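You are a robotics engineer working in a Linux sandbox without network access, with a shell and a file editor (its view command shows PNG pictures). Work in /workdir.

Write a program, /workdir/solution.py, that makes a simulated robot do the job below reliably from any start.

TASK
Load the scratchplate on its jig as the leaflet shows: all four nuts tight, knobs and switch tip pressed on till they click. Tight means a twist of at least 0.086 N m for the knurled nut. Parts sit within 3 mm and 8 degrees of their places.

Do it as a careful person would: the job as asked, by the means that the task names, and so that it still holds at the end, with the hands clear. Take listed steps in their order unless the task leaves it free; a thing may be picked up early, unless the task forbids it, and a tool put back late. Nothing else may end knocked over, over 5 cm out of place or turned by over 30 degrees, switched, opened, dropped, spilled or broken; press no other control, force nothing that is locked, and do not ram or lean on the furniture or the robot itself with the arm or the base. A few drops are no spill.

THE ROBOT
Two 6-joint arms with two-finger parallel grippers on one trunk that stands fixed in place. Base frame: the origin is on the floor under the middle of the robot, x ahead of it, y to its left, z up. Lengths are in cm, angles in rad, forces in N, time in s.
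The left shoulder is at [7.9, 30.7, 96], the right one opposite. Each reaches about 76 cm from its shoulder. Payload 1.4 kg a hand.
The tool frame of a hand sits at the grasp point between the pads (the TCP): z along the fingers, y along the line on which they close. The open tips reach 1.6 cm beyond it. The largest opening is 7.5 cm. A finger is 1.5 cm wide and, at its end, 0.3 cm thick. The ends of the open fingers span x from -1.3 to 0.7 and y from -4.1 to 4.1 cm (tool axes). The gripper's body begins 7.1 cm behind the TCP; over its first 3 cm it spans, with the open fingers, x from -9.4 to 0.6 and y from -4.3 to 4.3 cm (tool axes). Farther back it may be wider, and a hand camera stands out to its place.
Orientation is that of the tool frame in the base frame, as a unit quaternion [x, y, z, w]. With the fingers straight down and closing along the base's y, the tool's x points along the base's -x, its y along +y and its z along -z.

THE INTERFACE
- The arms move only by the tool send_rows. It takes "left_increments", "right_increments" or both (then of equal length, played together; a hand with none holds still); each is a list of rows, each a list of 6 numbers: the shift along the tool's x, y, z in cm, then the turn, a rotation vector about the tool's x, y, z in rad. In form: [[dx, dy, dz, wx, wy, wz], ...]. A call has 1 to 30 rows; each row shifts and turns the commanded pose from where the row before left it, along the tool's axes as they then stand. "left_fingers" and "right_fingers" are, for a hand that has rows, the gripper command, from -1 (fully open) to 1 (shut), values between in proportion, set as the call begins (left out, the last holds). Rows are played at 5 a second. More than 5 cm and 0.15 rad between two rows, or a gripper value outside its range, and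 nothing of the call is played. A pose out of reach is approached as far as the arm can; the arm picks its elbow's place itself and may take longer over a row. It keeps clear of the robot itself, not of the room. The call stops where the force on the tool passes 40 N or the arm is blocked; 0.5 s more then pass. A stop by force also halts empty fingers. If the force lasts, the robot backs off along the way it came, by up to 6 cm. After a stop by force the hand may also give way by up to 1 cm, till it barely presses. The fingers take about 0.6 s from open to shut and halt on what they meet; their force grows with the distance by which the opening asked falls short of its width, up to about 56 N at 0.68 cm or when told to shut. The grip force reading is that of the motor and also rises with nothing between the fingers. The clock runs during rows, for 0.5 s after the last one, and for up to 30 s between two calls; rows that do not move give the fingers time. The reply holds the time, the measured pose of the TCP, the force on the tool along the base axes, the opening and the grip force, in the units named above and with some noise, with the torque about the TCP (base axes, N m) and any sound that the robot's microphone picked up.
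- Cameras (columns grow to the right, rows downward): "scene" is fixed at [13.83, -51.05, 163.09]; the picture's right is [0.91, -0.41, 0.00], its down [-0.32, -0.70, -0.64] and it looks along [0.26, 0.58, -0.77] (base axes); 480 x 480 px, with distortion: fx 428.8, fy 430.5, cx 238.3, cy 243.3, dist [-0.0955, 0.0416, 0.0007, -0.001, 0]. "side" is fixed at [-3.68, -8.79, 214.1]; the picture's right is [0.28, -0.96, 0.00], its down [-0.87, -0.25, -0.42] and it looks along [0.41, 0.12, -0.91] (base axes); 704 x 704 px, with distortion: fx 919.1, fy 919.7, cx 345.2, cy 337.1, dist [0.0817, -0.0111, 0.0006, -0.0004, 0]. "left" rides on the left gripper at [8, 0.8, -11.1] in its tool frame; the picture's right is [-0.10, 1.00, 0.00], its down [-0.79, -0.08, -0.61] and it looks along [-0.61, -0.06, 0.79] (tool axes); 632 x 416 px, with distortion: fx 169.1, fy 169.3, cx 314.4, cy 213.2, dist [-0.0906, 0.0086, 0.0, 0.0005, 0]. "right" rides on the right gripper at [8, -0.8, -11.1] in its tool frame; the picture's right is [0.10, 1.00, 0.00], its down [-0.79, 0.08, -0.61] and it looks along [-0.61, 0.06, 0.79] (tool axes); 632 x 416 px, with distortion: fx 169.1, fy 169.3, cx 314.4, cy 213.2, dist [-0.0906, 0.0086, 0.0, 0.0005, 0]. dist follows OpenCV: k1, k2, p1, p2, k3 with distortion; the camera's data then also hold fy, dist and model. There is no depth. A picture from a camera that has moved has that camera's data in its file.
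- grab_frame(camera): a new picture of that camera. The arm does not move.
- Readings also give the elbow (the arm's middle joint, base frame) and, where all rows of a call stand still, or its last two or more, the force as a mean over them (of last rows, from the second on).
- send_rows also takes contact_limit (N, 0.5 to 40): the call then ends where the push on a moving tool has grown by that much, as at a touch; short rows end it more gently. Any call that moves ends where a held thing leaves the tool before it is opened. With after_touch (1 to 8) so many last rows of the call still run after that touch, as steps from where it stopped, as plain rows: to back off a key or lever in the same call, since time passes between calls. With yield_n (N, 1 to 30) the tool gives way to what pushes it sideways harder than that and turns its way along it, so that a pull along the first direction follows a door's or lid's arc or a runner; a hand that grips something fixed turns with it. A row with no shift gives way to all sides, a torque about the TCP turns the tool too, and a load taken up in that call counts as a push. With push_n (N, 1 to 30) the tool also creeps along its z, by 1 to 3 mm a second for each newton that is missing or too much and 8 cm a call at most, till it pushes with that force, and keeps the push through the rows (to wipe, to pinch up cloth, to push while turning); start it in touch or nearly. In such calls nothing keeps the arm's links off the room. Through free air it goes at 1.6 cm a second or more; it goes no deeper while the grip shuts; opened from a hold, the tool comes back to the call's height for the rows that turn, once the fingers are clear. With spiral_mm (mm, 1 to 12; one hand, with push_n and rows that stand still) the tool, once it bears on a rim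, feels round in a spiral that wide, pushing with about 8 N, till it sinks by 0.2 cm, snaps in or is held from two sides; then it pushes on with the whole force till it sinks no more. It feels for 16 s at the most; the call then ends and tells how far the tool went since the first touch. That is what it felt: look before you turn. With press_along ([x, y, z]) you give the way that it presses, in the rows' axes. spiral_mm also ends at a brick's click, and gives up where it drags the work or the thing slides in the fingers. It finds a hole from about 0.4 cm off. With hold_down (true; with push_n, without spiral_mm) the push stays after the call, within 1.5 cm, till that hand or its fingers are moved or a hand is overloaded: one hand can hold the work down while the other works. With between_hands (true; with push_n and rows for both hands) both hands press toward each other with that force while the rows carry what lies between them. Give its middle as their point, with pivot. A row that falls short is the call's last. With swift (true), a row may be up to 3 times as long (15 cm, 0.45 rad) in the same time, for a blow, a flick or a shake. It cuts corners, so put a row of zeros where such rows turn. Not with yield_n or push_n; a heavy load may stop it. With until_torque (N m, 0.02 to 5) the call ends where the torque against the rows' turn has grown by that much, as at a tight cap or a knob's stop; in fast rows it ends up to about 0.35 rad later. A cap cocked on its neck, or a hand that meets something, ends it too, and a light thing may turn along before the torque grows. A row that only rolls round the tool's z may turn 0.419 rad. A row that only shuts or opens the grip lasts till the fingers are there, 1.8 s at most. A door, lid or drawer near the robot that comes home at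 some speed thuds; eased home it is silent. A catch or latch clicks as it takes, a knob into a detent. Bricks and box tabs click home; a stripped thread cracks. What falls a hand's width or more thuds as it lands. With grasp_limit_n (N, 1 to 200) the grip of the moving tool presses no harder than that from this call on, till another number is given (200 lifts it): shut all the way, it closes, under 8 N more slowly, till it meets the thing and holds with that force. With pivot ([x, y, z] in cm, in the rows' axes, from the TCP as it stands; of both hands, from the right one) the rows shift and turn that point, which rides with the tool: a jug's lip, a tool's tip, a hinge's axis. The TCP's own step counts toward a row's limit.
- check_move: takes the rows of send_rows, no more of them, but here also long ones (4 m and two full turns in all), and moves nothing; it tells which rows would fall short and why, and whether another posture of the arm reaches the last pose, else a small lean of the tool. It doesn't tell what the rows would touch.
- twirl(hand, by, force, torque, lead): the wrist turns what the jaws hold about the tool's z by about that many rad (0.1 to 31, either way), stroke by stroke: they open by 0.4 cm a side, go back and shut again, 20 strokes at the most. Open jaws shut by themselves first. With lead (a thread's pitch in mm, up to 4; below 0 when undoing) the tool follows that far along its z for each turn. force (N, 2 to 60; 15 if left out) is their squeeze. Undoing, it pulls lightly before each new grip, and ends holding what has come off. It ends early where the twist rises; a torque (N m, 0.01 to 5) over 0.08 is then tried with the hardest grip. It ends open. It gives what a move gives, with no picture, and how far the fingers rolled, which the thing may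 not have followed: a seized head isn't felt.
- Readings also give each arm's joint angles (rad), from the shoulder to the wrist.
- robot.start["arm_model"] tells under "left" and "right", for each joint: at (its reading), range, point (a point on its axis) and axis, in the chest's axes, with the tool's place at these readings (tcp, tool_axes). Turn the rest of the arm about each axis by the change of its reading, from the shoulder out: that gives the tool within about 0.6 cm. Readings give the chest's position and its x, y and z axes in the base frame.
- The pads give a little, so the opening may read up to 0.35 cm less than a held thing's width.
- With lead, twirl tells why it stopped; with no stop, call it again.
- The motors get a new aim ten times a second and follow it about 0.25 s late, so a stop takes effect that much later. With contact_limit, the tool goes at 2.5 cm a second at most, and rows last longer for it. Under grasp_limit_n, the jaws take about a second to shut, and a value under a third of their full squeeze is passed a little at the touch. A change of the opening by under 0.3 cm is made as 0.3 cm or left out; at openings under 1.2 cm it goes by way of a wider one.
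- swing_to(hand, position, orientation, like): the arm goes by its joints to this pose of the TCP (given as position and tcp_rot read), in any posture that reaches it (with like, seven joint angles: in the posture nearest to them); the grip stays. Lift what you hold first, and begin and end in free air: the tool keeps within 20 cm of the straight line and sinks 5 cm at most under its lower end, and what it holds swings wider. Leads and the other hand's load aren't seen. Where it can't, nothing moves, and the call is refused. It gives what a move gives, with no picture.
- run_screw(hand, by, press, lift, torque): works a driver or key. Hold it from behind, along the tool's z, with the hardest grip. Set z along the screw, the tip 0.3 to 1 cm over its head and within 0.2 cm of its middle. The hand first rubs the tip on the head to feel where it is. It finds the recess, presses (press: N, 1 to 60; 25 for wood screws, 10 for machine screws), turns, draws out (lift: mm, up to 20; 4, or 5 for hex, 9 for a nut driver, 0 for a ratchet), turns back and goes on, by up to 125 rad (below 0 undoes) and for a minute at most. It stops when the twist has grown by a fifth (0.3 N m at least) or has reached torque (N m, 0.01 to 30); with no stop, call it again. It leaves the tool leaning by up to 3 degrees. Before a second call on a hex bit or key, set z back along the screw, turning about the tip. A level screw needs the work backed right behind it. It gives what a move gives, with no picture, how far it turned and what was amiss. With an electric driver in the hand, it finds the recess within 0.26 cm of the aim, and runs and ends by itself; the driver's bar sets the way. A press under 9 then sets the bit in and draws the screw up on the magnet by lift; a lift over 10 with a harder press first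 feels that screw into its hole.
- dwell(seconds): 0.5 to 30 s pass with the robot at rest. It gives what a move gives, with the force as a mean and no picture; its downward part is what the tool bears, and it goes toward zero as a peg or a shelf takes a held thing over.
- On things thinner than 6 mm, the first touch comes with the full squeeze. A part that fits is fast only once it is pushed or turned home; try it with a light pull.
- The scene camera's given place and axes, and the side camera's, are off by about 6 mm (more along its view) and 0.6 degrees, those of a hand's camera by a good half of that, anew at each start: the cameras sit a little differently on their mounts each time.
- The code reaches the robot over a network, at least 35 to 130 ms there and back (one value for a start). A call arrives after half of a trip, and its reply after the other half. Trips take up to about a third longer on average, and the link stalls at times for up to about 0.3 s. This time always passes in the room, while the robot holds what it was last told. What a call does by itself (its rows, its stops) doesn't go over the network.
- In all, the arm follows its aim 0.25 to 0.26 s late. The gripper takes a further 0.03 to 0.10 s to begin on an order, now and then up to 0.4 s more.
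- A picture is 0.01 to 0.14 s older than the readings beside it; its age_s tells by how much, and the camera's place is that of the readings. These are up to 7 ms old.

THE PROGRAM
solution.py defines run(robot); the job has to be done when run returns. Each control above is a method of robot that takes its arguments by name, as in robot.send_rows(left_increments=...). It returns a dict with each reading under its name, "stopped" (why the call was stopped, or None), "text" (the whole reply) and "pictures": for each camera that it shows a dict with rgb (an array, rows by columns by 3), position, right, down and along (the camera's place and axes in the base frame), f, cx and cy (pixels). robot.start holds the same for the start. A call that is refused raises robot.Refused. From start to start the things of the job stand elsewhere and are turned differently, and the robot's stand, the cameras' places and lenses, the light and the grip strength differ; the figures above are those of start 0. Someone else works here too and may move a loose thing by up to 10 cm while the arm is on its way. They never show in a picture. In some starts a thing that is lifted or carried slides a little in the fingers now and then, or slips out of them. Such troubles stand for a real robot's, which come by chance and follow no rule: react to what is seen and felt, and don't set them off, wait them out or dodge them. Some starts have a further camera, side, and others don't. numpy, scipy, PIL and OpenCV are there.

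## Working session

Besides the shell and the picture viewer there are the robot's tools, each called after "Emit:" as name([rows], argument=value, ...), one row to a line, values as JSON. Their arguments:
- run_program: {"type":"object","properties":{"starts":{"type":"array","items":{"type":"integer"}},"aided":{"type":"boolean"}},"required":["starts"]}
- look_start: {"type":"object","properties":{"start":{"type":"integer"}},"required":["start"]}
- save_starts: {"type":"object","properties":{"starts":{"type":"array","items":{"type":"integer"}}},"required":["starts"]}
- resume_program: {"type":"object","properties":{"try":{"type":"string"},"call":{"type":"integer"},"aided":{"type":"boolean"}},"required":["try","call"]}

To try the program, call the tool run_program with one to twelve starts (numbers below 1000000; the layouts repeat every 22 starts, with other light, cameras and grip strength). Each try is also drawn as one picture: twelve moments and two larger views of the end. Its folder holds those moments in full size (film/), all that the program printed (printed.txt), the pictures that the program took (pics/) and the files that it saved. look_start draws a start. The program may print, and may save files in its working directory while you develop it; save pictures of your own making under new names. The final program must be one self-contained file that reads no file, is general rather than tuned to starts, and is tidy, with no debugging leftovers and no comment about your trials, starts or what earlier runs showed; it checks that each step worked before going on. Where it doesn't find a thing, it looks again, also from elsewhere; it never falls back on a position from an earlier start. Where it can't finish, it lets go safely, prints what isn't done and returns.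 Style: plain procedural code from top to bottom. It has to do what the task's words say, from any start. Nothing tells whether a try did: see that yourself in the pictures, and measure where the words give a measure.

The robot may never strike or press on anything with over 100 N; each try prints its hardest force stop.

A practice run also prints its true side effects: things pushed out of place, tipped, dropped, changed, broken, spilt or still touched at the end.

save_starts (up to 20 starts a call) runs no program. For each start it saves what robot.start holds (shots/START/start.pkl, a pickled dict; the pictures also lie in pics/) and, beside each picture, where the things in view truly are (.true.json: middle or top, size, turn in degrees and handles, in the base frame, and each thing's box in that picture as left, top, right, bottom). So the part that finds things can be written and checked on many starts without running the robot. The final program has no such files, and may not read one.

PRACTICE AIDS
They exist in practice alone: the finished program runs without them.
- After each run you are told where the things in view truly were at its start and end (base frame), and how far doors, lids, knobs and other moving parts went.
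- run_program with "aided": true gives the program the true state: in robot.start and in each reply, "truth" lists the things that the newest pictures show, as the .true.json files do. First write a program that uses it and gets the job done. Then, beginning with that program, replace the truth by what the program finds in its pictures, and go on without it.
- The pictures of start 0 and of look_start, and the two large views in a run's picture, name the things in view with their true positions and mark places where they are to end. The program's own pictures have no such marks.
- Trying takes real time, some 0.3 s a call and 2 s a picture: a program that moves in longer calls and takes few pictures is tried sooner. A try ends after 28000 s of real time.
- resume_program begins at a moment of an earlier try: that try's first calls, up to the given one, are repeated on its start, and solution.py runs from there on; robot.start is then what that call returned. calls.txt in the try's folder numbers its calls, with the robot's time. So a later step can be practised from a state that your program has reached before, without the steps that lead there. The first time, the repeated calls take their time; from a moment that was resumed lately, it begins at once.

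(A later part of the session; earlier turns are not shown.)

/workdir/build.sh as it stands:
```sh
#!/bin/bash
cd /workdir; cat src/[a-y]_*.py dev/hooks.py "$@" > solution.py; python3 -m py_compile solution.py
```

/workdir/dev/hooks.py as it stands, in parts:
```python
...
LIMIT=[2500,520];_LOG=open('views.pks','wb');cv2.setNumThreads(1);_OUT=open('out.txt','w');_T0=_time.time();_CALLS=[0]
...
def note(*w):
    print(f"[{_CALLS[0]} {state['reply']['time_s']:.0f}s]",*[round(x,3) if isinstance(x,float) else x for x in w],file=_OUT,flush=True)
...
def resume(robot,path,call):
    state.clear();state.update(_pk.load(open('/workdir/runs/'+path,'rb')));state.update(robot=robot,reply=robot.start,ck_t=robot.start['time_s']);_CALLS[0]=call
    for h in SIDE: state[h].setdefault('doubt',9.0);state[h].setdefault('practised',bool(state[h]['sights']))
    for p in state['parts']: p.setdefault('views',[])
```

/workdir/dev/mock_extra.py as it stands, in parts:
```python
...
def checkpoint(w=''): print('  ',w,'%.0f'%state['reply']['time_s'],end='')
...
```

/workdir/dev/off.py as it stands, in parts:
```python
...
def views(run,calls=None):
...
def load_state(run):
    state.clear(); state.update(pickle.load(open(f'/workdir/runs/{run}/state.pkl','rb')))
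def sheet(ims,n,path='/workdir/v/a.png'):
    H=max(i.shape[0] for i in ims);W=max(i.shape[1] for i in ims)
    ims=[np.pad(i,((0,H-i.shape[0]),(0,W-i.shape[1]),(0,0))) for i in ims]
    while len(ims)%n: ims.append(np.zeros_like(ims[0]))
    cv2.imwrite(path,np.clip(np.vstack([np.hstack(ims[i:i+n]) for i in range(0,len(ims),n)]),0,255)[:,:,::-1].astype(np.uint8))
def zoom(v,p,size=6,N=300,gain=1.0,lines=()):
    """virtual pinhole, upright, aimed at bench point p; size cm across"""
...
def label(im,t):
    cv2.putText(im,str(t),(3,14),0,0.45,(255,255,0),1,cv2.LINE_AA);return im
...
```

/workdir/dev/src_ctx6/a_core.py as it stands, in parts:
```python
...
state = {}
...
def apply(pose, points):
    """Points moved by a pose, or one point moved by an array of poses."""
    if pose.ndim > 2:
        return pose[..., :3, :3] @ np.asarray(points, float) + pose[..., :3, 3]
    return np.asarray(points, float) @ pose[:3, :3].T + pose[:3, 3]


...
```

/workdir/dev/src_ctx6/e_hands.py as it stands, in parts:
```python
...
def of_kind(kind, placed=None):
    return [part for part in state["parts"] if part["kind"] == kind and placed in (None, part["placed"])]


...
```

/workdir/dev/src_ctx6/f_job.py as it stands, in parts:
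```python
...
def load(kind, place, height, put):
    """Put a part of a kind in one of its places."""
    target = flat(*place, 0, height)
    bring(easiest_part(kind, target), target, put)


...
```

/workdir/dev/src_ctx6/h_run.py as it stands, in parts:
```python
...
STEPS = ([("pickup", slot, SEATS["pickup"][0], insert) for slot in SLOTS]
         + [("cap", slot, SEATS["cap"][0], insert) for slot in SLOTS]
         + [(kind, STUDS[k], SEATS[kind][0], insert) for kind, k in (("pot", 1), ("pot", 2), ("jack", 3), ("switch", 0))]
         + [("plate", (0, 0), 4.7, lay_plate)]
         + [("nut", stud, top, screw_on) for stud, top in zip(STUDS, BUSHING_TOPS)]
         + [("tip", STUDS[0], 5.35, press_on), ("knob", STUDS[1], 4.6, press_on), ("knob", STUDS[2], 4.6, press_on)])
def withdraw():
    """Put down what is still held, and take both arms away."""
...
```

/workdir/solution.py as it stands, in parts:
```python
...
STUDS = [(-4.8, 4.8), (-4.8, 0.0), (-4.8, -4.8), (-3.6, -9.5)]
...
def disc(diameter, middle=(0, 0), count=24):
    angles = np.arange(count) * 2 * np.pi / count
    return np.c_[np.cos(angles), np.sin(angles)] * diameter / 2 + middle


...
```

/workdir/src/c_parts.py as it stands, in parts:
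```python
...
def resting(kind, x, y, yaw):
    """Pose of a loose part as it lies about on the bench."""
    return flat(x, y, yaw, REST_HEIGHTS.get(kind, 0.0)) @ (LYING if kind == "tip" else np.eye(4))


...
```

```bash
cd /workdir; ls -t dev/*.py | head -8; for f in $(ls -t dev/e1*.py dev/x*.py 2>/dev/null | head -2); do echo == $f; cat $f; done; tail -30 runs/018_start35/out.txt | cut -c1-200
```

```text
dev/off.py
dev/hooks.py
dev/p2.py
dev/p1.py
dev/mock_extra.py
dev/t20.py
dev/m1.py
dev/mock.py
== dev/e1.py
def run(robot):
    init(robot); t0=time.time()
    T=robot.start['truth']
    n=max([t['centre'] for t in T if 'nut' in t['name']],key=lambda c:c[1])
    O=np.array([n[0]-39.1,n[1]-13.6,0]); h='left'
    rng=np.random.default_rng(int(n[0]*10))
    move(h,[40,25,90],ori(0,0.2))
    k=0
    while k<26:
        p=O+[rng.uniform(42,66),rng.uniform(14,40),rng.uniform(82,92)]
        psi=rad(rng.uniform(-45,45));th=rad(rng.uniform(-5,45))
        R=ori(psi,th)
        camp=p+R@[8,0.8,-11.1]
        p0,R0=S['cmd'][h]
        if camp[1]>O[1]+44 or camp[2]<83 or (p+R@[0,0,-24])[1]>O[1]+40: continue
        if not all(ok(h,p0+(p-p0)*t,ori(*(ang(R0)+(ang(R)-ang(R0))*t))) for t in np.linspace(0.1,1,8)): continue
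        move(h,p,R,rest=1,left_fingers=float([-1,-0.5,0,0.5,0.9][k%5])); pic(h); k+=1
        print('pose',p,ang(R),err(h),S['last']['left_ft_force'],S['last']['left_gripper_width'])
    move(h,O+[50,30,86],ori(0,0.5),left_fingers=1.0)
    p=O+[55,30,82.];R=ori(0,0.5)
    move(h,p,R); print('at',err(h))
    move(h,p,R,rest=5); print('rest',err(h))
    for ax in range(3):
        for d in (0.05,0.05,0.05,0.05,-0.05,-0.05,-0.05,-0.05,-0.05,-0.05):
            p=p.copy();p[ax]+=d; move(h,p,R); print(ax,d,meas(h)[0]-O,err(h),S['last']['left_ft_force'])
    pic(h)
    p=O+[59,22,80.];move(h,p,R);pic(h)
    for z in (79,78.5,78,77.5,77,76.5,76,75.5,75,74.5):
        p[2]=z; r=move(h,p,R,rest=2); print('press',z,meas(h)[0]-O,err(h),r['left_ft_force'],r['left_wrist_torque'],np.array(r['left_joint angles'])[[0,1,3,4,5,6]],ik(h,p,R))
        if z in(78,76.5): pic(h)
        if abs(r['left_ft_force'][2])>28: break
    pic(h)
    move(h,O+[55,22,84],R);print(err(h))
    save(); print('real',time.time()-t0,S['last']['time_s'])
[631 1371s]   rubbed [ 0.245  0.131  0.674  0.002 -0.     0.001] (79, 162) None
[633 1372s]   slid? 0.418 0.465 [ 1.5   -0.     0.375  0.    -0.3   -0.   ]
[636 1376s]   align [ 0.035  0.127  0.036 -0.    -0.001 -0.   ] (70, 163)
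[638 1378s]   align [ 0.016  0.032  0.027  0.002 -0.002  0.   ] (70, 162)
[640 1381s]   first [ 0.227  0.017  0.645 -0.001 -0.016 -0.001] (81, 163) None
[642 1385s]     rub 0.08 0.074 [ 0.046 -0.061  0.195]
[643 1389s]     rub 0.15 -0.105 [0.154 0.029 0.18 ]
[644 1389s]   rubbed [-0.004 -0.002  0.382  0.     0.002 -0.002] (75, 162) None
[646 1392s]   down [ 0.162  0.077  0.302  0.003 -0.012  0.004] (73, 162) None
[649 1394s]   slid? 0.399 0.444 [ 0.9 -0.   0.3 -0.  -0.3  0. ]
[651 1397s]   align [ 0.01  -0.031  0.012  0.002  0.003 -0.002] (64, 143)
[653 1400s]   first [ 0.302  0.028  0.621  0.001 -0.012 -0.001] (76, 163) None
[655 1404s]     rub 0.1 0.202 [-0.017  0.001  0.067]
[656 1408s]     rub 0.2 0.053 [0.073 0.101 0.149]
[657 1411s]     rub 0.3 -0.12 [0.092 0.161 0.171]
[658 1411s]   rubbed [-0.003  0.002  0.369  0.001  0.001  0.001] (67, 161) None
[660 1414s]   down [ 0.118 -0.057  0.294  0.003 -0.009 -0.   ] (65, 161) None
[660 1414s] lower True
[661 1416s] press 0.4 [-0.033  0.04  -0.28 ] [ 0.052 -0.036  0.285] [-10.9, 0.2, 9.1] 0.245
[662 1418s] press 0.8 [-0.043  0.02  -0.25 ] [ 0.063 -0.021  0.254] [-12.0, -1.5, 10.4] 0.245
[663 1419s] press 1.2 [-0.023  0.06  -0.22 ] [ 0.052 -0.055  0.227] [-12.6, -0.3, 9.8] 0.246
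[664 1421s] press 1.6 [ 0.027  0.06  -0.14 ] [ 0.009 -0.056  0.149] [-14.3, 0.2, 12.6] 0.246
[665 1423s] press 2.0 [-0.013  0.09  -0.11 ] [ 0.037 -0.085  0.116] [-15.9, -0.8, 14.2] 0.245
[666 1425s] press 2.4 [ 0.797 -0.1    1.28 ] [-0.87   0.118 -1.289] [-3.1, 0.5, 3.7] 0.232
[667 1426s] press 2.8 [ 0.767 -0.04   1.31 ] [-0.837  0.055 -1.32 ] [-1.4, 0.0, 4.1] 0.233
[668 1428s] press 3.2 [ 0.767 -0.05   1.39 ] [-0.833  0.065 -1.399] [-7.7, -0.9, 8.4] 0.233
[669 1430s] press 3.6 [ 0.797 -0.01   1.43 ] [-0.862  0.022 -1.439] [-6.0, 0.3, 9.2] 0.233
[670 1432s] press 4.0 [ 0.847 -0.02   1.42 ] [-0.903  0.032 -1.427] [-1.1, -0.5, 5.7] 0.233
[671 1433s] press 4.4 [ 0.827 -0.05   1.47 ] [-0.892  0.065 -1.479] [-6.4, 0.3, 9.7] 0.232
[677 1439s] real 1481.633
```

```bash
cd /workdir; sed -n '/^def main/,$p' runs/018_start35/solution.py | head -70; ls -t runs/01[2-8]_start35/*.pkl; cat dev/t20.py | head -40; cat runs/011_start35/calls.txt | sed -n 378,384p | cut -c1-200
```

```text
def main(robot):
    global SPINS
    resume(robot,'011_start35/state.pkl',381);h='left'
    for p in state['parts']:
        if p['kind']=='nut': p['pose'][2,3]=1.32
        if p['kind']=='pot': p['pose'][2,3]=2.1
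    tip=of_kind('tip')[0];tip['pose']=resting('tip',*apply(tip['pose'],(0,0,.75))[:2],np.arctan2(tip['pose'][1,2],tip['pose'][0,2]))
    SPINS=[(0.55,0.5,0.3)]*2+[(0.55,0.7,0.3)]*2+[(0.8,0.5,0.3)]*2+[(0.55,0.5,0.0),(0.55,0.5,0.8)]
    T=flat(*STUDS[2],0,BUSHING_TOP);bring(easiest_part('nut',T),T,put_nut);checkpoint()
    T=flat(*STUDS[2],0,4.6);bring(easiest_part('knob',T),T,put_tip);checkpoint()
    ax=np.arctan2(tip['pose'][1,2],tip['pose'][0,2]);ev=0
    for b in (ax,ax+np.pi):
        for h in SIDE:
            P=vantage(h,apply(tip['pose'],(0,0,.78)),b)
            if P is not None: break
        if P is None: note('no vantage',b);continue
        take_turn(h);travel(h,P,7.5,settled=False);v=look(h);Q=spot_tip(v,tip['pose'])
        note('tipview',b,hand_angles(P),v['agree'],Q is not None and (Q[:3,3],Q[:3,2],end_darkness(v,Q)))
        if Q is not None: d,e=end_darkness(v,Q);ev+=e*(d-0.65)
    if ev>0: tip['pose']=resting('tip',*apply(tip['pose'],(0,0,.78))[:2],ax+np.pi)
    bring(tip,flat(*STUDS[0],0,5.2),put_tip)
runs/018_start35/state.pkl
runs/018_start35/views.pkl
runs/018_start35/ck578.pkl
runs/018_start35/ck531.pkl
runs/017_start35/state.pkl
runs/017_start35/views.pkl
runs/017_start35/D.pkl
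runs/017_start35/ck807.pkl
runs/016_start35/state.pkl
runs/016_start35/views.pkl
runs/015_start35/state.pkl
runs/015_start35/views.pkl
runs/014_start35/state.pkl
runs/014_start35/views.pkl
runs/014_start35/ck555.pkl
runs/013_start35/state.pkl
runs/013_start35/views.pkl
runs/012_start35/state.pkl
runs/012_start35/views.pkl
runs/012_start35/D.pkl
exec(open('dev/off.py').read())
load_state('018_start35');state['left']['held']=None
state['parts']=[p for p in state['parts'] if p['kind'] not in('nut',)]
part=of_kind('tip')[0];part['pose']=resting('tip',-10.3,-18.7,1.2+np.pi)
kind, pose, maps = part["kind"], part["pose"], height_maps(part)
body = corners(max(bodies(kind), key=lambda solid: ConvexHull(corners(solid)).volume))
middle, top = apply(pose, body.mean(0)), pose[:3, 2] if pose[2, 2] > -0.8 else pose[:3, 1]
lying = grounded(kind, turn(2, -np.arctan2(top[1], top[0])) @ shift(-middle) @ pose)
standing = grounded(kind, turn(1, -1.3) @ lying, 0.05)
contact, width = apply(lying, body.mean(0))[2], np.ptp(apply(lying, body)[:, 1])
print(lying,standing,contact,width)
for heading in ALONG:
  for lean in np.arange(-0.65, 0.9, 0.05):
    for x in (0,0.4):
      g=inv(lying) @ flat(x, 0, heading) @ pad_pose(lean, max(0.06, contact - 0.55), contact)
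      a,b=lying@g,standing@g
      lo=lambda P,pts:apply(P,pts)[:,2].min()
      if abs(hand_angles(b)[1])<0.95 and abs(hand_angles(b)[2])<0.1: print('%.1f %.2f x%.1f -> %.2f'%(heading,lean,x,hand_angles(b)[1]),*['%.2f'%lo(P,q) for P in (a,b) for q in (TIP_PROBES,ROOT_PROBES,BODY_PROBES)])
378 689.8 s grab_frame
379 691.4 s send_rows
380 692.4 s dwell
381 692.5 s grab_frame
```

```bash
cd /workdir; cat > dev/tail35.py <<'E'
def main(robot):
    resume(robot,'011_start35/state.pkl',381);LIMIT[0]=4000
    for p in state['parts']:
        if p['kind']=='nut': p['pose'][2,3]=1.32
        if p['kind']=='pot': p['pose'][2,3]=2.1
    tip=of_kind('tip')[0];tip['pose']=resting('tip',*apply(tip['pose'],(0,0,.75))[:2],np.arctan2(tip['pose'][1,2],tip['pose'][0,2]))
    for step in STEPS[11:]:
        try: load(*step)
        except Trouble as t: note('TROUBLE',t);print('trouble',t)
        checkpoint(step[0])
    withdraw()
E
python3 - <<'E'
exec(open('/workdir/dev/off.py').read())
load_state('011_start35')
print([k for k in state]);print([k for k in state['left']]);print([(p['kind'],p['pose'][:3,3].round(2),p.get('placed')) for p in state['parts']])
E
./build.sh dev/tail35.py; cat dev/mock_extra.py
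```

```text
['reply', 'heard', 'bench', 'parts', 'wall', 'ground', 'left', 'right', 'truth', 'stand', 'bare']
['errors', 'drift', 'command', 'lead', 'mount', 'sights', 'finger_edges', 'hurried', 'held', 'parked', 'aim']
[('plate', array([0. , 0. , 3.6]), True), ('cap', array([ 2.5 , -3.6 ,  2.42]), True), ('cap', array([2.5 , 7.6 , 2.42]), True), ('cap', array([2.5 , 2.  , 2.42]), True), ('pickup', array([2.5, 7.6, 2.2]), True), ('pickup', array([2.5, 2. , 2.2]), True), ('pickup', array([ 2.5, -3.6,  2.2]), True), ('jack', array([-3.6 , -9.5 ,  1.42]), True), ('pot', array([-4.8,  0. ,  2.3]), True), ('knob', array([-25.02, -32.56,  -0.  ]), False), ('knob', array([-14.83, -36.39,  -0.  ]), False), ('strip', array([-20.55, -27.09,   0.  ]), False), ('nut', array([-20.58, -23.2 ,   1.38]), False), ('nut', array([-20.58, -19.38,   1.38]), False), ('nut', array([-20.58, -26.98,   1.38]), False), ('nut', array([-20.68, -30.54,   1.38]), False), ('switch', array([-4.8 ,  4.8 ,  1.07]), True), ('tip', array([-10.44, -19.24,   0.35]), False), ('pot', array([-4.8, -4.8,  2.3]), True)]
def tr(p): return None
def checkpoint(w=''): print('  ',w,'%.0f'%state['reply']['time_s'],end='')
def fit_tip(v,p): return p,0.1
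def end_darkness(v,p): return (0.0,1) if v['pose'][:3,3]@p[:3,2]>p[:3,3]@p[:3,2] else (1.2,-1)
_it=inspect_tip
def inspect_tip(t):
    if os.environ.get('FLIP') and not state.get('flipped'): state['flipped']=1;t['pose']=t['pose']@shift(0,0,1.56)@turn(0,np.pi)
    _it(t)
def fit_plate(v,p,piv):
    return (p if state['left']['held'] or state['right']['held'] or not state.setdefault('nrub',0) else shift(0,0,3.6)),0.7
_rub=rub
def rub(*a): state['nrub']=1;return _rub(*a)
_sw=swing
def swing(hand,*a,**k):
    state['mock_width']=1.5;x=_sw(hand,*a,**k)
    if 'until_torque' in k: state['reply']['stopped']='torque'
    return x
_gl=glide
def glide(hand,poses,depths=0.0,shake=0.8):
    x=_gl(hand,poses,0.0*np.array(depths),shake)
    if np.max(depths)>1: state['heard'].append('snap')
    return x
def add_missing(*a,**k):
    state['parts']=copy.deepcopy(K[RUN])
    for p in state['parts']:
        p['views']=[]
        if p['kind']=='nut': p['pose'][2,3]=1.32
        if p['kind']=='tip': p['pose'][2,3]=0.42
    return True
if 'main' not in globals(): main=run
```

Emit:
resume_program(try="011_start35", call=381, aided=true)

```text
start 35: the program ran to its end; ended at 1996 s after 547 calls; force stops 0; side effects: pg tip is still touched; picture: runs/020_start35/film.png
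truly, at the start (base frame, cm): single-coil pickup middle [52.6, 36.7, 75.0], turned 174.0 degrees; pickup cap middle [43.4, 37.0, 74.9], turned -143.0 degrees; single-coil pickup middle [50.4, 12.3, 75.0], turned -89.0 degrees; pickup cap middle [49.8, 28.4, 74.9], turned 91.0 degrees; single-coil pickup middle [47.5, 22.1, 75.0], turned 60.0 degrees; pickup cap middle [41.9, 11.0, 74.9], turned -24.0 degrees; toggle switch middle [50.3, 3.9, 76.5], turned 32.0 degrees; potentiometer middle [40.0, 2.9, 75.8], turned 4.0 degrees; potentiometer middle [51.5, -8.7, 75.8], turned 7.0 degrees; output jack middle [54.1, -20.0, 75.5], turned -134.0 degrees; tortoiseshell scratchplate middle [66.6, -7.7, 75.3], turned -88.0 degrees; knurled nut middle [44.1, 3.6, 75.5], turned -90.0 degrees; knurled nut middle [44.1, -0.2, 75.5], turned -90.0 degrees; knurled nut middle [44.1, -4.0, 75.5], turned -90.0 degrees; knurled nut middle [44.1, -7.8, 75.5], turned -90.0 degrees; dome knob middle [39.7, -9.5, 74.9], turned -79.0 degrees
truly, at the end (base frame, cm): single-coil pickup middle [67.2, 25.0, 77.2], turned 91.0 degrees; pickup cap middle [67.2, 19.4, 77.4], turned 90.0 degrees; single-coil pickup middle [67.2, 30.6, 77.2], turned -89.0 degrees; pickup cap middle [67.1, 30.6, 77.4], turned 91.0 degrees; single-coil pickup middle [67.2, 19.4, 77.2], turned 90.0 degrees; pickup cap middle [67.2, 25.0, 77.4], turned 91.0 degrees; toggle switch middle [59.9, 27.8, 77.5], turned 90.0 degrees; potentiometer middle [59.6, 23.0, 77.9], turned -92.0 degrees; potentiometer middle [59.6, 18.2, 77.9], turned -93.0 degrees; output jack middle [61.1, 13.5, 76.9], turned -92.0 degrees; tortoiseshell scratchplate middle [64.8, 23.3, 77.7], turned -90.0 degrees; knurled nut middle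 [60.0, 23.0, 78.1], turned -88.0 degrees; knurled nut middle [59.9, 27.8, 78.1], turned -54.0 degrees; knurled nut middle [59.9, 18.1, 78.1], turned -103.0 degrees; knurled nut middle [61.1, 13.5, 78.1], turned -125.0 degrees; dome knob middle [39.7, -9.5, 74.9], turned -79.0 degrees
                                                                                    ^^^^^^^^^^^^^^^^^^^^^^^^^^^^^^^^^^^^
RuntimeError: dev time limit
```

```bash
cd /workdir; grep -v "    run " runs/020_start35/out.txt | cut -c1-210 | head -120
```

```text
[381 692s] plan nut left True -0.2
[384 704s] pick nut left [ 0.   0.4 -0. ]
[385 704s]   fit 0.46 0.684 [-0.05   0.032  0.     0.     0.    -0.   ] (69, 78)
[387 708s]   lag [-0.103  0.016 -0.069 -0.004 -0.004  0.001] width 1.5 1.52 29.1 ('T', [-20.7, -23.2], -86.0, 1, [1.4, 1.9])
[388 708s]   held 0.524 [ 0.078 -0.01   0.086 -0.001 -0.006  0.001] (85, 94)
[392 718s]   slid? 0.458 0.508 [ 0.375 -0.    -0.15  -0.     0.15  -0.   ] [-4.842  4.738  7.307] ('T', [-5.0, 4.7], -21.0, 1, [7.3, 7.8])
[395 722s]   align [ 0.086 -0.134  0.134 -0.004  0.    -0.002] (46, 48)
[398 725s]   align [ 0.034  0.015 -0.001  0.005 -0.003  0.002] (41, 47)
[400 728s]   first [-0.053 -0.037  1.022  0.004  0.003  0.   ] (43, 47) ('T', [-4.9, 4.7], -21.0, 1, [5.4, 5.9])
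[402 732s]   down [ 0.093 -0.045 -0.058  0.002 -0.    -0.001] (42, 46) ('T', [-4.8, 4.8], -21.0, 1, [4.3, 4.8])
[406 743s]   arc [0.   0.35 0.  ] 1.036 -1.264
[409 751s]   nut at 4.4 0.457 (60, 61) ('T', [-4.9, 4.8], -158.0, 0, [4.3, 4.7])
[441 854s]     tighten 1.6 False 1.41 0.06 [ 0.347 -0.179 -0.009]
[443 857s]   TEXT send_rows stopped in row 13 (left hand): the torque grew by the amount asked; the commanded pose is now the measured one
[443 863s]     tighten 0.946 True 1.47 -0.07 [ 0. -0.  0.]
[445 866s]   TEXT send_rows stopped in row 7 (left hand): the torque grew by the amount asked; the commanded pose is now the measured one
[445 868s]     tighten 0.084 True 1.41 -0.07 [-0. -0.  0.]
[449 872s]   nut at 3.8 0.553 (63, 64) ('T', [-4.9, 4.7], -55.0, 0, [3.8, 4.3])
[449 872s] CK nut
[449 872s] plan nut left True -0.2
[451 883s] pick nut left [ 0.   0.4 -0. ]
[452 883s]   fit 0.482 0.663 [-0.022  0.016 -0.     0.     0.     0.   ] (53, 58)
[454 888s]   lag [-0.168 -0.007 -0.073 -0.    -0.004  0.001] width 1.5 1.52 28.5 ('T', [-20.7, -19.4], -90.0, 0, [1.3, 1.8])
[455 888s]   held 0.562 [ 0.168 -0.013  0.03  -0.001 -0.004  0.   ] (55, 65)
[457 893s]   slid? 0.459 0.494 [ 0.9  -0.   -0.6  -0.    0.15  0.  ] [-4.976  0.015  6.943] ('T', [-5.1, 0.0], -36.0, 1, [6.9, 7.3])
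[460 897s]   align [ 0.122  0.05  -0.124  0.005 -0.003  0.003] (90, 90)
[463 901s]   align [-0.1    0.002 -0.05   0.001  0.004 -0.002] (91, 92)
[466 904s]   align [ 0.085 -0.099  0.166 -0.001 -0.001  0.003] (89, 90)
[468 907s]   first [ 0.068 -0.048  0.904  0.002 -0.003  0.   ] (90, 90) ('T', [-4.8, 0.1], -36.0, 0, [5.2, 5.6])
[470 910s]   down [-0.051  0.004  0.015 -0.001 -0.003 -0.005] (92, 92) ('T', [-4.9, 0.0], -36.0, 0, [4.3, 4.7])
[474 920s]   arc [0.   0.35 0.  ] 0.847 -1.153
[478 929s]   nut at 4.35 0.517 (95, 95) ('T', [-4.9, -0.1], -161.0, 0, [4.3, 4.7])
[514 1035s]     tighten 1.6 False 1.44 0.12 [ 0.106  0.058 -0.033]
[516 1045s]     tighten 1.6 False 1.44 0.08 [ 0.056  0.088 -0.013]
[518 1049s]   TEXT send_rows stopped in row 15 (left hand): the torque grew by the amount asked; the commanded pose is now the measured one
[518 1055s]     tighten 1.078 True 1.41 -0.07 [-0. -0.  0.]
[520 1058s]   TEXT send_rows stopped in row 7 (left hand): the torque grew by the amount asked; the commanded pose is now the measured one
[520 1060s]     tighten 0.024 True 1.44 -0.06 [-0. -0.  0.]
[524 1064s]   nut at 3.85 0.496 (96, 98) ('T', [-4.9, -0.1], -88.0, 0, [3.8, 4.3])
[524 1064s] CK nut
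[524 1064s] plan nut left True -0.2
[525 1072s] pick nut left [ 0.   0.4 -0. ]
[526 1072s]   fit 0.42 0.696 [-0.113  0.012 -0.     0.     0.    -0.   ] (95, 110)
[528 1077s]   lag [-0.012  0.019  0.044  0.001 -0.001 -0.001] width 1.5 1.52 26.5 ('T', [-20.7, -26.9], -90.0, 0, [1.3, 1.7])
[529 1077s]   held 0.312 [-0.092  0.001 -0.019  0.003 -0.006 -0.002] (93, 112)
[533 1086s]   slid? 0.406 0.441 [-0.3    0.     0.225  0.     0.15   0.   ] [-4.899 -4.77   6.929] ('T', [-5.0, -4.8], -46.0, 0, [6.9, 7.4])
[536 1089s]   align [ 0.013 -0.092 -0.076  0.    -0.002 -0.001] (99, 99)
[539 1093s]   align [-0.003 -0.018  0.078  0.003 -0.001  0.002] (98, 99)
[541 1096s]   first [ 0.038 -0.08   0.947  0.001 -0.    -0.   ] (99, 99) ('T', [-4.8, -4.8], -46.0, 0, [5.2, 5.7])
[543 1099s]   down [-0.028 -0.007 -0.002  0.001  0.001 -0.002] (100, 100) ('T', [-4.9, -4.8], -46.0, 0, [4.3, 4.7])
[547 1108s]   arc [0.  0.4 0. ] 0.76 -1.24
[549 1113s]   nut at 4.4 0.49 (99, 99) ('T', [-4.9, -4.9], -161.0, 0, [4.3, 4.7])
[587 1227s]     tighten 1.6 False 1.41 0.08 [-0.044  0.09   0.07 ]
[589 1240s]     tighten 1.6 False 1.47 0.23 [-0.004  0.04  -0.01 ]
[591 1243s]   TEXT send_rows stopped in row 7 (left hand): the torque grew by the amount asked; the commanded pose is now the measured one
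[591 1245s]     tighten 0.032 True 1.41 -0.06 [-0. -0.  0.]
[593 1248s]   TEXT send_rows stopped in row 7 (left hand): the held thing left the tool; the commanded pose is now the measured one
[593 1251s]     tighten 0.226 False 0.45 0.0 [-0. -0.  0.]
[595 1253s]   TEXT send_rows stopped in row 7 (left hand): the torque grew by the amount asked; the commanded pose is now the measured one
[595 1255s]     tighten 0.042 True 1.41 -0.12 [-0. -0.  0.]
[599 1259s]   nut at 3.8 0.502 (99, 99) ('T', [-4.9, -4.9], -103.0, 0, [3.8, 4.3])
[599 1259s] CK nut
[599 1259s] plan nut left True -0.28
[600 1264s] pick nut left [ 0.   0.5 -0. ]
[601 1264s]   fit 0.388 0.657 [-0.126 -0.352 -0.     0.    -0.     0.   ] (95, 112)
[603 1269s]   lag [-0.089  0.07  -0.161 -0.001  0.003  0.003] width 1.5 1.52 28.5 ('T', [-20.7, -30.9], -90.0, 0, [1.3, 1.7])
[604 1269s]   held 0.367 [ 0.096 -0.004  0.145 -0.     0.004  0.002] (92, 115)
[606 1273s]   slid? 0.29 0.358 [ 0.9   0.   -0.75 -0.   -0.3   0.  ] [-3.514 -9.467  6.169] ('T', [-3.6, -9.5], -62.0, 0, [6.2, 6.6])
[609 1277s]   align [-0.054  0.165 -0.348  0.006  0.008 -0.004] (92, 92)
[612 1281s]   align [ 0.052  0.027  0.023  0.    -0.001 -0.   ] (93, 93)
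[614 1284s]   first [-0.055  0.027 -0.128  0.001 -0.002 -0.002] (92, 92) ('T', [-3.7, -9.5], -63.0, 0, [4.3, 4.8])
[618 1292s]   arc [0.  0.5 0. ] 0.486 -1.114
[620 1298s]   nut at 4.3 0.58 (92, 92) ('T', [-3.7, -9.5], -154.0, 0, [4.3, 4.7])
[670 1427s]   TEXT send_rows stopped in row 7 (left hand): the held thing left the tool; the commanded pose is now the measured one
[674 1438s]   TEXT send_rows stopped in row 7 (left hand): the held thing left the tool; the commanded pose is now the measured one
[684 1464s]   TEXT send_rows stopped in row 6 (left hand): the torque grew by the amount asked; the commanded pose is now the measured one
[684 1466s]     tighten 0.009 True 1.44 -0.04 [-0. -0.  0.]
[686 1468s]   TEXT send_rows stopped in row 8 (left hand): the torque grew by the amount asked; the commanded pose is now the measured one
[686 1471s]     tighten 0.204 True 1.44 -0.08 [-0. -0.  0.]
[690 1476s]   nut at 3.8 0.464 (91, 91) ('T', [-3.7, -9.5], -124.0, 0, [3.8, 4.3])
[690 1476s] CK nut
[696 1488s] tip [0, 1] 0.08 [-10.225 -18.792   0.42 ] [0.301 0.954 0.   ] [(1.771155595779419, np.float64(1.0))]
[696 1488s] plan tip right False -1.775
[700 1501s] pick tip right [1.265 0.7   0.   ]
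[701 1501s]   tip 0.161 [ 0.    -0.093  0.037  0.003 -0.    -0.   ]
[703 1505s]   lag [ 0.016  0.018 -0.059  0.003  0.003  0.001] width 0.8 0.84 42.5 None
[706 1509s]   slid? 0.367 0.465 [ 0.975  0.    -0.525 -0.     0.3    0.   ] [-17.507  -4.251   1.129] None
[718 1532s] tip [0, 2] 0.011 [-17.776  -5.011   0.42 ] [-0.502 -0.865  0.   ] [(0.4823344349861145, np.float64(1.0)), (1.276936411857605, np.float64(-1.0))]
[718 1532s] plan tip left False -0.225
[720 1541s] pick tip left [1.045 0.6   0.   ]
[721 1541s]   tip 0.044 [ 0.     0.015  0.042 -0.     0.     0.   ]
[723 1545s]   lag [-0.002  0.007 -0.082  0.     0.007  0.003] width 0.8 0.84 43.1 None
[726 1550s]   slid? 0.412 0.49 [-0.225  0.     0.3   -0.     0.3   -0.   ] [-18.002  -4.343   0.746] None
[738 1581s] tip [0, 2] 0.162 [-18.016  -4.324   0.78 ] [0. 0. 1.] [(-0.9461339712142944, np.float64(1.0)), (-0.18038104474544525, np.float64(1.0))]
[738 1581s] plan tip left True -0.2
[741 1593s] pick tip left [-1.619  0.4    0.   ]
[742 1593s]   tip 0.244 [ 0.002  0.107  0.     0.     0.    -0.286]
[744 1598s]   lag [ 0.06  -0.057  0.061  0.     0.005  0.001] width 0.8 0.84 43.7 None
[748 1604s]   slid? 0.188 0.294 [ 0.675 -0.    -0.3    0.     0.3    0.   ] [-4.65   4.877  7.323] None
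[751 1608s]   align [-0.077  0.073 -0.127  0.004  0.007  0.002] (103, 103)
[754 1612s]   align [ 0.044 -0.089  0.148  0.001 -0.001  0.002] (103, 104)
[757 1616s]   align [ 0.037 -0.08   0.121  0.    -0.001 -0.002] (103, 104)
[759 1618s]   first [ 0.076 -0.055  0.652 -0.002 -0.002  0.003] (103, 104) None
[761 1623s]     rub 0.07 0.334 [ 0.077  0.004 -0.063]
[762 1627s]     rub 0.14 0.356 [ 0.107 -0.026 -0.018]
[763 1627s]   rubbed [-0.013 -0.051  0.656 -0.     0.006  0.   ] (102, 103) None
[765 1628s]   slid? 0.108 0.238 [ 0.6 -0.  -0.3  0.   0.3  0. ] [-4.972  4.816  6.146] None
[767 1635s]   slid? 0.451 0.456 [ 0.3   -0.    -0.075 -0.     0.15   0.   ] [-18.079  -4.958   0.631] None
[778 1658s] tip [0, 2] 0.069 [-18.01   -4.896   0.78 ] [0. 0. 1.] [(-1.0234739780426025, np.float64(1.0)), (-0.2827610969543457, np.float64(1.0))]
[778 1658s] plan tip left True -0.2
[780 1665s] pick tip left [-0.575  0.4    0.   ]
[781 1665s]   tip 0.085 [-0.038 -0.     0.     0.     0.     0.242]
[783 1670s]   lag [ 0.057  0.017  0.013 -0.004 -0.005  0.002] width 0.8 0.84 43.3 None
[787 1676s]   slid? 0.136 0.287 [ 1.5 -0.   0.9  0.   0.3 -0. ] [-4.769  4.766  7.288] None
[791 1686s]   slid? 0.054 0.485 [-0.9   -0.    -1.275 -0.     0.15   0.   ] [-17.359  -5.123   1.09 ] None
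[794 1691s]   TEXT send_rows left hand out of reach, approached as far as the arm can: row 1 (row 1: the arm can't take that pose from this posture; short by 0.0 cm and 0.052 rad)
[802 1708s] tip [0, 2] 0.125 [-18.236  -4.884   0.78 ] [0. 0. 1.] [(-0.20251953601837158, np.float64(1.0))]
[802 1708s] plan tip left True -0.2
[804 1716s] pick tip left [-0.6  0.4 -0. ]
[805 1716s]   tip 0.139 [-0.063  0.069  0.     0.     0.     0.243]
```

```bash
cd /workdir; grep -v "    run " runs/020_start35/out.txt | cut -c1-190 | sed -n 121,215p; cat runs/020_start35/printed.txt | tail -5 | cut -c1-600
```

```text
[807 1721s]   lag [ 0.103 -0.131 -0.026 -0.003 -0.     0.002] width 0.8 0.84 46.1 None
[811 1727s]   slid? 0.161 0.306 [-0.3  0.   0.3 -0.   0.3  0. ] [-4.66   4.73   7.371] None
[813 1734s]   slid? 0.317 0.408 [ 0.9   0.   -0.15 -0.   -0.15 -0.  ] [-17.967  -5.014   0.588] None
[824 1758s] tip [0, 2] 0.139 [-17.135  -5.21    0.78 ] [0. 0. 1.] [(-0.9399499893188477, np.float64(1.0)), (-0.13372153043746948, np.float64(1.0))]
[824 1758s] plan tip left True -0.2
[825 1763s] pick tip left [-0.576  0.4    0.   ]
[826 1763s]   tip 0.15 [-0.03   0.057  0.     0.     0.     0.257]
[828 1768s]   lag [ 0.01  -0.033 -0.042 -0.002 -0.001 -0.001] width 0.8 0.84 44.6 None
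[831 1773s]   slid? 0.146 0.328 [-0.3  0.   0.3 -0.   0.3 -0. ] [-4.769  4.687  7.221] None
[833 1780s]   slid? 0.317 0.415 [ 0.9    0.    -0.225  0.    -0.    -0.   ] [-17.838  -4.91    0.711] None
[844 1803s] tip [0, 2] 0.135 [-17.095  -5.174   0.78 ] [0. 0. 1.] [(-0.8977491855621338, np.float64(1.0)), (-0.13647043704986572, np.float64(1.0))]
[844 1803s] plan tip left True -0.2
[845 1809s] pick tip left [-0.592  0.4    0.   ]
[846 1809s]   tip 0.129 [0.005 0.039 0.    0.    0.    0.271]
[848 1814s]   lag [-0.045 -0.048  0.049 -0.004 -0.     0.001] width 0.8 0.84 42.8 None
[851 1818s]   slid? 0.193 0.384 [-0.3 -0.   0.3 -0.   0.3  0. ] [-4.744  4.717  7.067] None
[853 1826s]   slid? 0.3 0.455 [ 1.05   0.    -0.375 -0.     0.    -0.   ] [-17.915  -4.946   0.784] None
[864 1848s] tip [0, 2] 0.065 [-17.142  -5.181   0.78 ] [0. 0. 1.] [(-1.0182647705078125, np.float64(1.0)), (-0.14476387202739716, np.float64(1.0))]
[864 1848s] plan tip left True -0.2
[865 1855s] pick tip left [-0.589  0.4    0.   ]
[866 1855s]   tip 0.07 [-0.009 -0.012  0.     0.     0.     0.233]
[868 1859s]   lag [-0.045  0.051 -0.025  0.003 -0.001 -0.   ] width 0.8 0.84 44.7 None
[871 1864s]   slid? 0.118 0.322 [-0.3  0.   0.3  0.   0.3 -0. ] [-4.823  4.625  7.297] None
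[873 1872s]   slid? 0.253 0.394 [ 0.9   0.   -0.15  0.   -0.    0.  ] [-17.911  -4.837   0.605] None
[884 1894s] tip [0, 2] 0.073 [-16.985  -5.261   0.78 ] [0. 0. 1.] [(-1.0557001829147339, np.float64(1.0)), (-0.14146259427070618, np.float64(1.0))]
[884 1894s] plan tip left True -0.2
[885 1901s] pick tip left [-0.583  0.4    0.   ]
[886 1901s]   tip 0.089 [-0.029 -0.021  0.     0.     0.     0.235]
[888 1905s]   lag [ 0.032 -0.002 -0.031 -0.008  0.001  0.001] width 0.8 0.84 43.1 None
[891 1910s]   slid? 0.202 0.361 [-0.3    0.     0.225  0.     0.3    0.   ] [-4.69   4.634  7.272] None
[893 1917s]   slid? 0.332 0.424 [ 0.9  -0.   -0.45  0.    0.15  0.  ] [-18.034  -4.867   0.574] None
[904 1940s] tip [0, 2] 0.117 [-17.077  -5.274   0.78 ] [0. 0. 1.] [(-1.0302119255065918, np.float64(1.0)), (-0.09631740301847458, np.float64(1.0))]
[904 1940s] plan tip left True -0.2
[905 1946s] pick tip left [-0.583  0.4   -0.   ]
[906 1946s]   tip 0.112 [0.022 0.005 0.    0.    0.    0.261]
[908 1951s]   lag [ 0.011 -0.008  0.046 -0.002  0.001  0.002] width 0.8 0.84 41.8 None
[911 1955s]   slid? 0.154 0.36 [-0.3    0.     0.225  0.     0.3   -0.   ] [-4.669  4.668  7.22 ] None
[913 1962s]   slid? 0.328 0.417 [ 1.425  0.    -0.675  0.     0.15   0.   ] [-18.009  -4.814   0.558] None
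[924 1985s] tip [0, 2] 0.072 [-16.959  -5.263   0.78 ] [0. 0. 1.] [(-1.0388092994689941, np.float64(1.0)), (-0.12247560918331146, np.float64(1.0))]
[924 1985s] plan tip left True -0.2
[925 1991s] pick tip left [-0.599  0.4    0.   ]
[926 1991s]   tip 0.063 [ 0.013 -0.021  0.     0.     0.     0.257]
[928 1995s] Traceback (most recent call last):
  File "solution.py", line 2343, in run
    try: main(_Spy(robot))
         ~~~~^^^^^^^^^^^^^
  File "solution.py", line 2368, in main
    try: load(*step)
         ~~~~^^^^^^^
  File "solution.py", line 2048, in load
    bring(easiest_part(kind, target), target, put)
    ~~~~~^^^^^^^^^^^^^^^^^^^^^^^^^^^^^^^^^^^^^^^^^
  File "solution.py", line 1942, in bring
    if not pick(part, plan):
           ~~~~^^^^^^^^^^^^
  File "solution.py", line 1784, in pick
    width = 0.0 if blocked else fingers(hand, 0, SQUEEZE.get(kind, 45))
                                ~~~~~~~^^^^^^^^^^^^^^^^^^^^^^^^^^^^^^^^
  File "solution.py", line 361, in fingers
    play(hand, [state[hand]["command"]] * rows, opening, grasp_limit_n=float(force))
    ~~~~^^^^^^^^^^^^^^^^^^^^^^^^^^^^^^^^^^^^^^^^^^^^^^^^^^^^^^^^^^^^^^^^^^^^^^^^^^^^
  File "solution.py", line 250, in play
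    state["reply"] = state["robot"].send_rows(**{hand + "_increments": rows}, **options)
                     ~~~~~~~~~~~~~~~~~~~~~~~~^^^^^^^^^^^^^^^^^^^^^^^^^^^^^^^^^^^^^^^^^^^
  File "solution.py", line 2323, in g
    if x.get('time_s',0)>LIMIT[0] or x.get('time_s',0)>state.get('ck_t',0)+LIMIT[1]: raise RuntimeError('dev time limit')
                                                                                     ^^^^^^^^^^^^^^^^^^^^^^^^^^^^^^^^^^^^
RuntimeError: dev time limit

[928 1995s] real 1902.752 cpu 50.181 rss 151
                                                                                    ^^^^^^^^^^^^^^^^^^^^^^^^^^^^^^^^^^^^
RuntimeError: dev time limit
```

```bash
cd /workdir; python3 - <<'E'
exec(open('/workdir/dev/off.py').read())
V=views('020_start35',range(690,766))
ims=[]
for v in V:
    t=[p for p in v['parts'] if p['kind']=='tip'][0]
    c=apply(t['pose'],(0,0,.78))
    ims.append(label(zoom(v,c,4.5,260,1.3),'%d %s'%(v['call'],v['hand'])))
print(len(ims));sheet(ims,6)
E
```

```text
22
```

View /workdir/v/a.png

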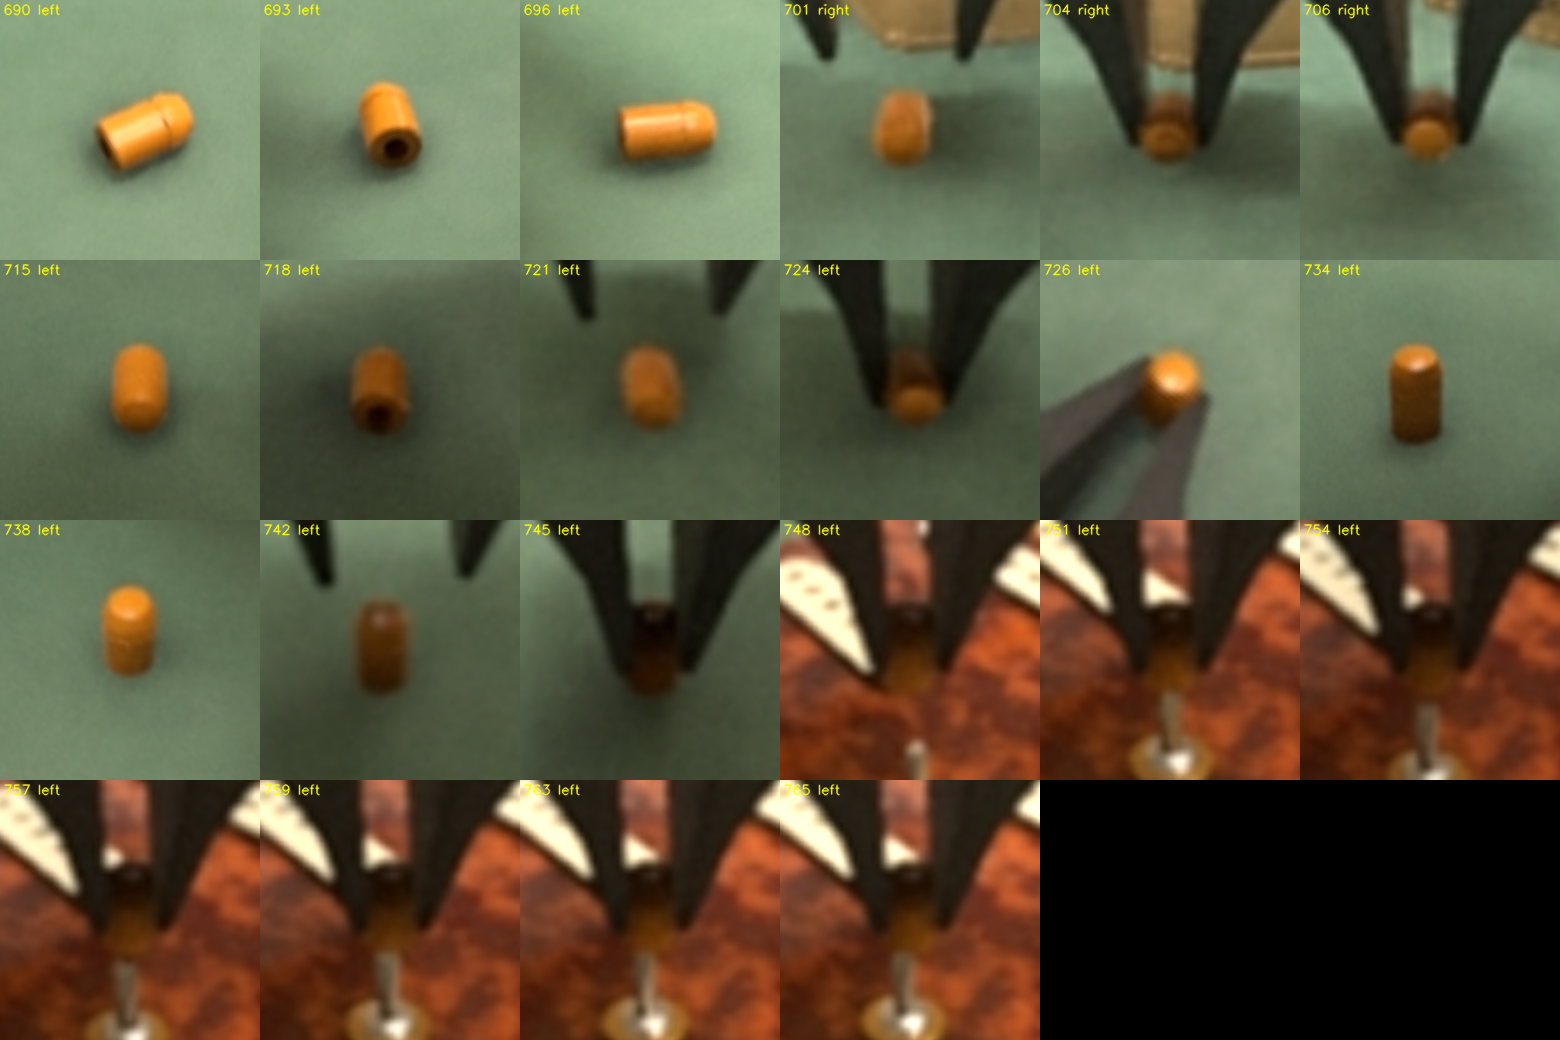

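```bash
cd /workdir; grep -l spiral_mm dev/*.py runs/*/solution.py; grep -l push_n dev/*.py runs/*/solution.py; grep "    run " runs/020_start35/out.txt | cut -c1-150 | sed -n '1,16p;52,72p'; python3 - <<'E'
exec(open('/workdir/dev/off.py').read())
V=views('020_start35',[745,748,757,759,763,784,787,808,811,829,831,869,871])
ims=[]
for v in V:
    t=[p for p in v['parts'] if p['kind']=='tip'][0]
    c=apply(t['pose'],(0,0,.3))
    L=[(apply(t['pose'],np.c_[disc(.84),np.zeros(24)]),(0,255,255))]
    if c[2]>4: L+=[(np.c_[disc(.38,STUDS[0]),np.full(24,z)],(255,0,255)) for z in (4.35,5.96)]
    ims.append(label(zoom(v,c,4.0,380,1.8,L),'%d %s'%(v['call'],v['hand'])))
print(len(ims));sheet(ims,4)
E
```

```text
[412 759s]     run 4.273 [-0.169 -0.061  0.026] 1.47 17.0 0.07 [-0.017  0.026  0.044]
[414 766s]     run 4.245 [-0.199 -0.031  0.089] 1.5 17.2 0.1 [0.053 0.046 0.106]
[416 772s]     run 4.218 [-0.179 -0.071  0.091] 1.5 21.5 0.11 [-0.097  0.076  0.009]
[418 778s]     run 4.19 [-0.199 -0.031  0.034] 1.47 16.0 0.08 [-0.067  0.036  0.061]
[420 784s]     run 4.163 [-0.199  0.029  0.066] 1.5 22.4 0.09 [-0.017  0.076  0.034]
[422 791s]     run 4.135 [-0.209 -0.011 -0.001] 1.47 17.2 0.08 [-0.087  0.106  0.036]
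[424 798s]     run 4.108 [-0.329  0.038 -0.099] 1.5 17.6 0.08 [-0.037  0.085  0.009]
[426 805s]     run 4.08 [-0.179  0.058  0.036] 1.47 15.6 0.09 [0.223 0.215 0.023]
[428 811s]     run 4.053 [-0.099 -0.092  0.016] 1.5 17.8 -0.01 [ 0.103  0.245 -0.027]
[430 817s]     run 4.025 [-0.119 -0.142  0.046] 1.47 15.8 0.11 [-0.197  0.095 -0.077]
[432 824s]     run 3.998 [-0.179  0.048  0.036] 1.5 17.5 0.11 [0.393 0.075 0.063]
[434 829s]     run 3.971 [-0.109 -0.112  0.066] 1.47 16.2 0.08 [0.203 0.235 0.013]
[436 835s]     run 3.943 [-0.229 -0.032 -0.024] 1.5 17.1 0.07 [0.443 0.245 0.043]
[438 841s]     run 3.916 [-0.139 -0.202 -0.024] 1.47 15.6 0.11 [-0.257  0.035 -0.007]
[440 848s]     run 3.888 [-0.259  0.248  0.016] 1.47 16.5 0.05 [0.153 0.225 0.043]
[481 936s]     run 4.276 [-0.136  0.057 -0.044] 1.47 16.5 0.08 [-0.002 -0.013  0.056]
[629 1318s]     run 4.373 [-0.158  0.006  0.058] 1.47 16.4 0.05 [ 0.025 -0.017  0.093]
[631 1323s]     run 4.354 [-0.088  0.086  0.019] 1.5 17.0 0.05 [0.055 0.063 0.043]
[633 1328s]     run 4.335 [-0.098 -0.034 -0.061] 1.47 15.2 0.1 [-0.015  0.113 -0.106]
[635 1333s]     run 4.315 [-0.108  0.056 -0.12 ] 1.5 17.4 0.03 [-0.015  0.093 -0.075]
[637 1339s]     run 4.296 [-0.138 -0.104 -0.039] 1.47 17.5 0.1 [-0.065  0.053 -0.134]
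[639 1344s]     run 4.277 [-0.168  0.006 -0.158] 1.5 17.4 0.12 [-0.045  0.013 -0.013]
[641 1349s]     run 4.258 [-0.168 -0.015 -0.097] 1.47 16.9 0.08 [ 0.085 -0.067  0.058]
[643 1355s]     run 4.239 [-0.118 -0.035  0.004] 1.5 17.4 0.1 [0.205 0.013 0.139]
[645 1360s]     run 4.22 [-0.039 -0.085  0.005] 1.47 15.6 0.1 [ 0.015  0.033 -0.04 ]
[647 1365s]     run 4.201 [-0.119  0.015 -0.034] 1.5 17.6 0.1 [0.095 0.023 0.021]
[649 1371s]     run 4.182 [-0.109  0.015 -0.103] 1.47 16.6 0.07 [-0.025 -0.007 -0.108]
[651 1376s]     run 4.163 [-0.169  0.035 -0.112] 1.5 17.6 0.12 [-0.025  0.073 -0.198]
[653 1382s]     run 4.144 [-0.149 -0.055 -0.092] 1.47 16.8 0.11 [-0.065  0.023 -0.207]
[655 1387s]     run 4.124 [-0.089  0.005 -0.101] 1.5 17.8 0.08 [-0.015  0.073 -0.146]
[657 1393s]     run 4.105 [-0.079  0.055 -0.124] 1.47 16.7 0.08 [ 0.045  0.042 -0.139]
[659 1398s]     run 4.086 [ 0.011  0.005 -0.154] 1.44 16.5 0.07 [ 0.055 -0.038  0.031]
[661 1404s]     run 4.067 [-0.119 -0.015 -0.094] 1.5 17.5 0.12 [ 0.065  0.032 -0.139]
[663 1409s]     run 4.048 [-0.079 -0.045 -0.054] 1.47 15.0 0.09 [ 0.005  0.002 -0.049]
[665 1415s]     run 4.029 [-0.109  0.005 -0.104] 1.5 17.8 0.1 [ 0.085 -0.038 -0.069]
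[667 1421s]     run 4.01 [-0.079 -0.055 -0.154] 1.47 16.8 0.1 [ 0.055 -0.008 -0.139]
[669 1427s]     run 3.991 [-0.099 -0.045 -0.114] 1.44 17.2 0.09 [ 0.025 -0.038 -0.019]
13
```

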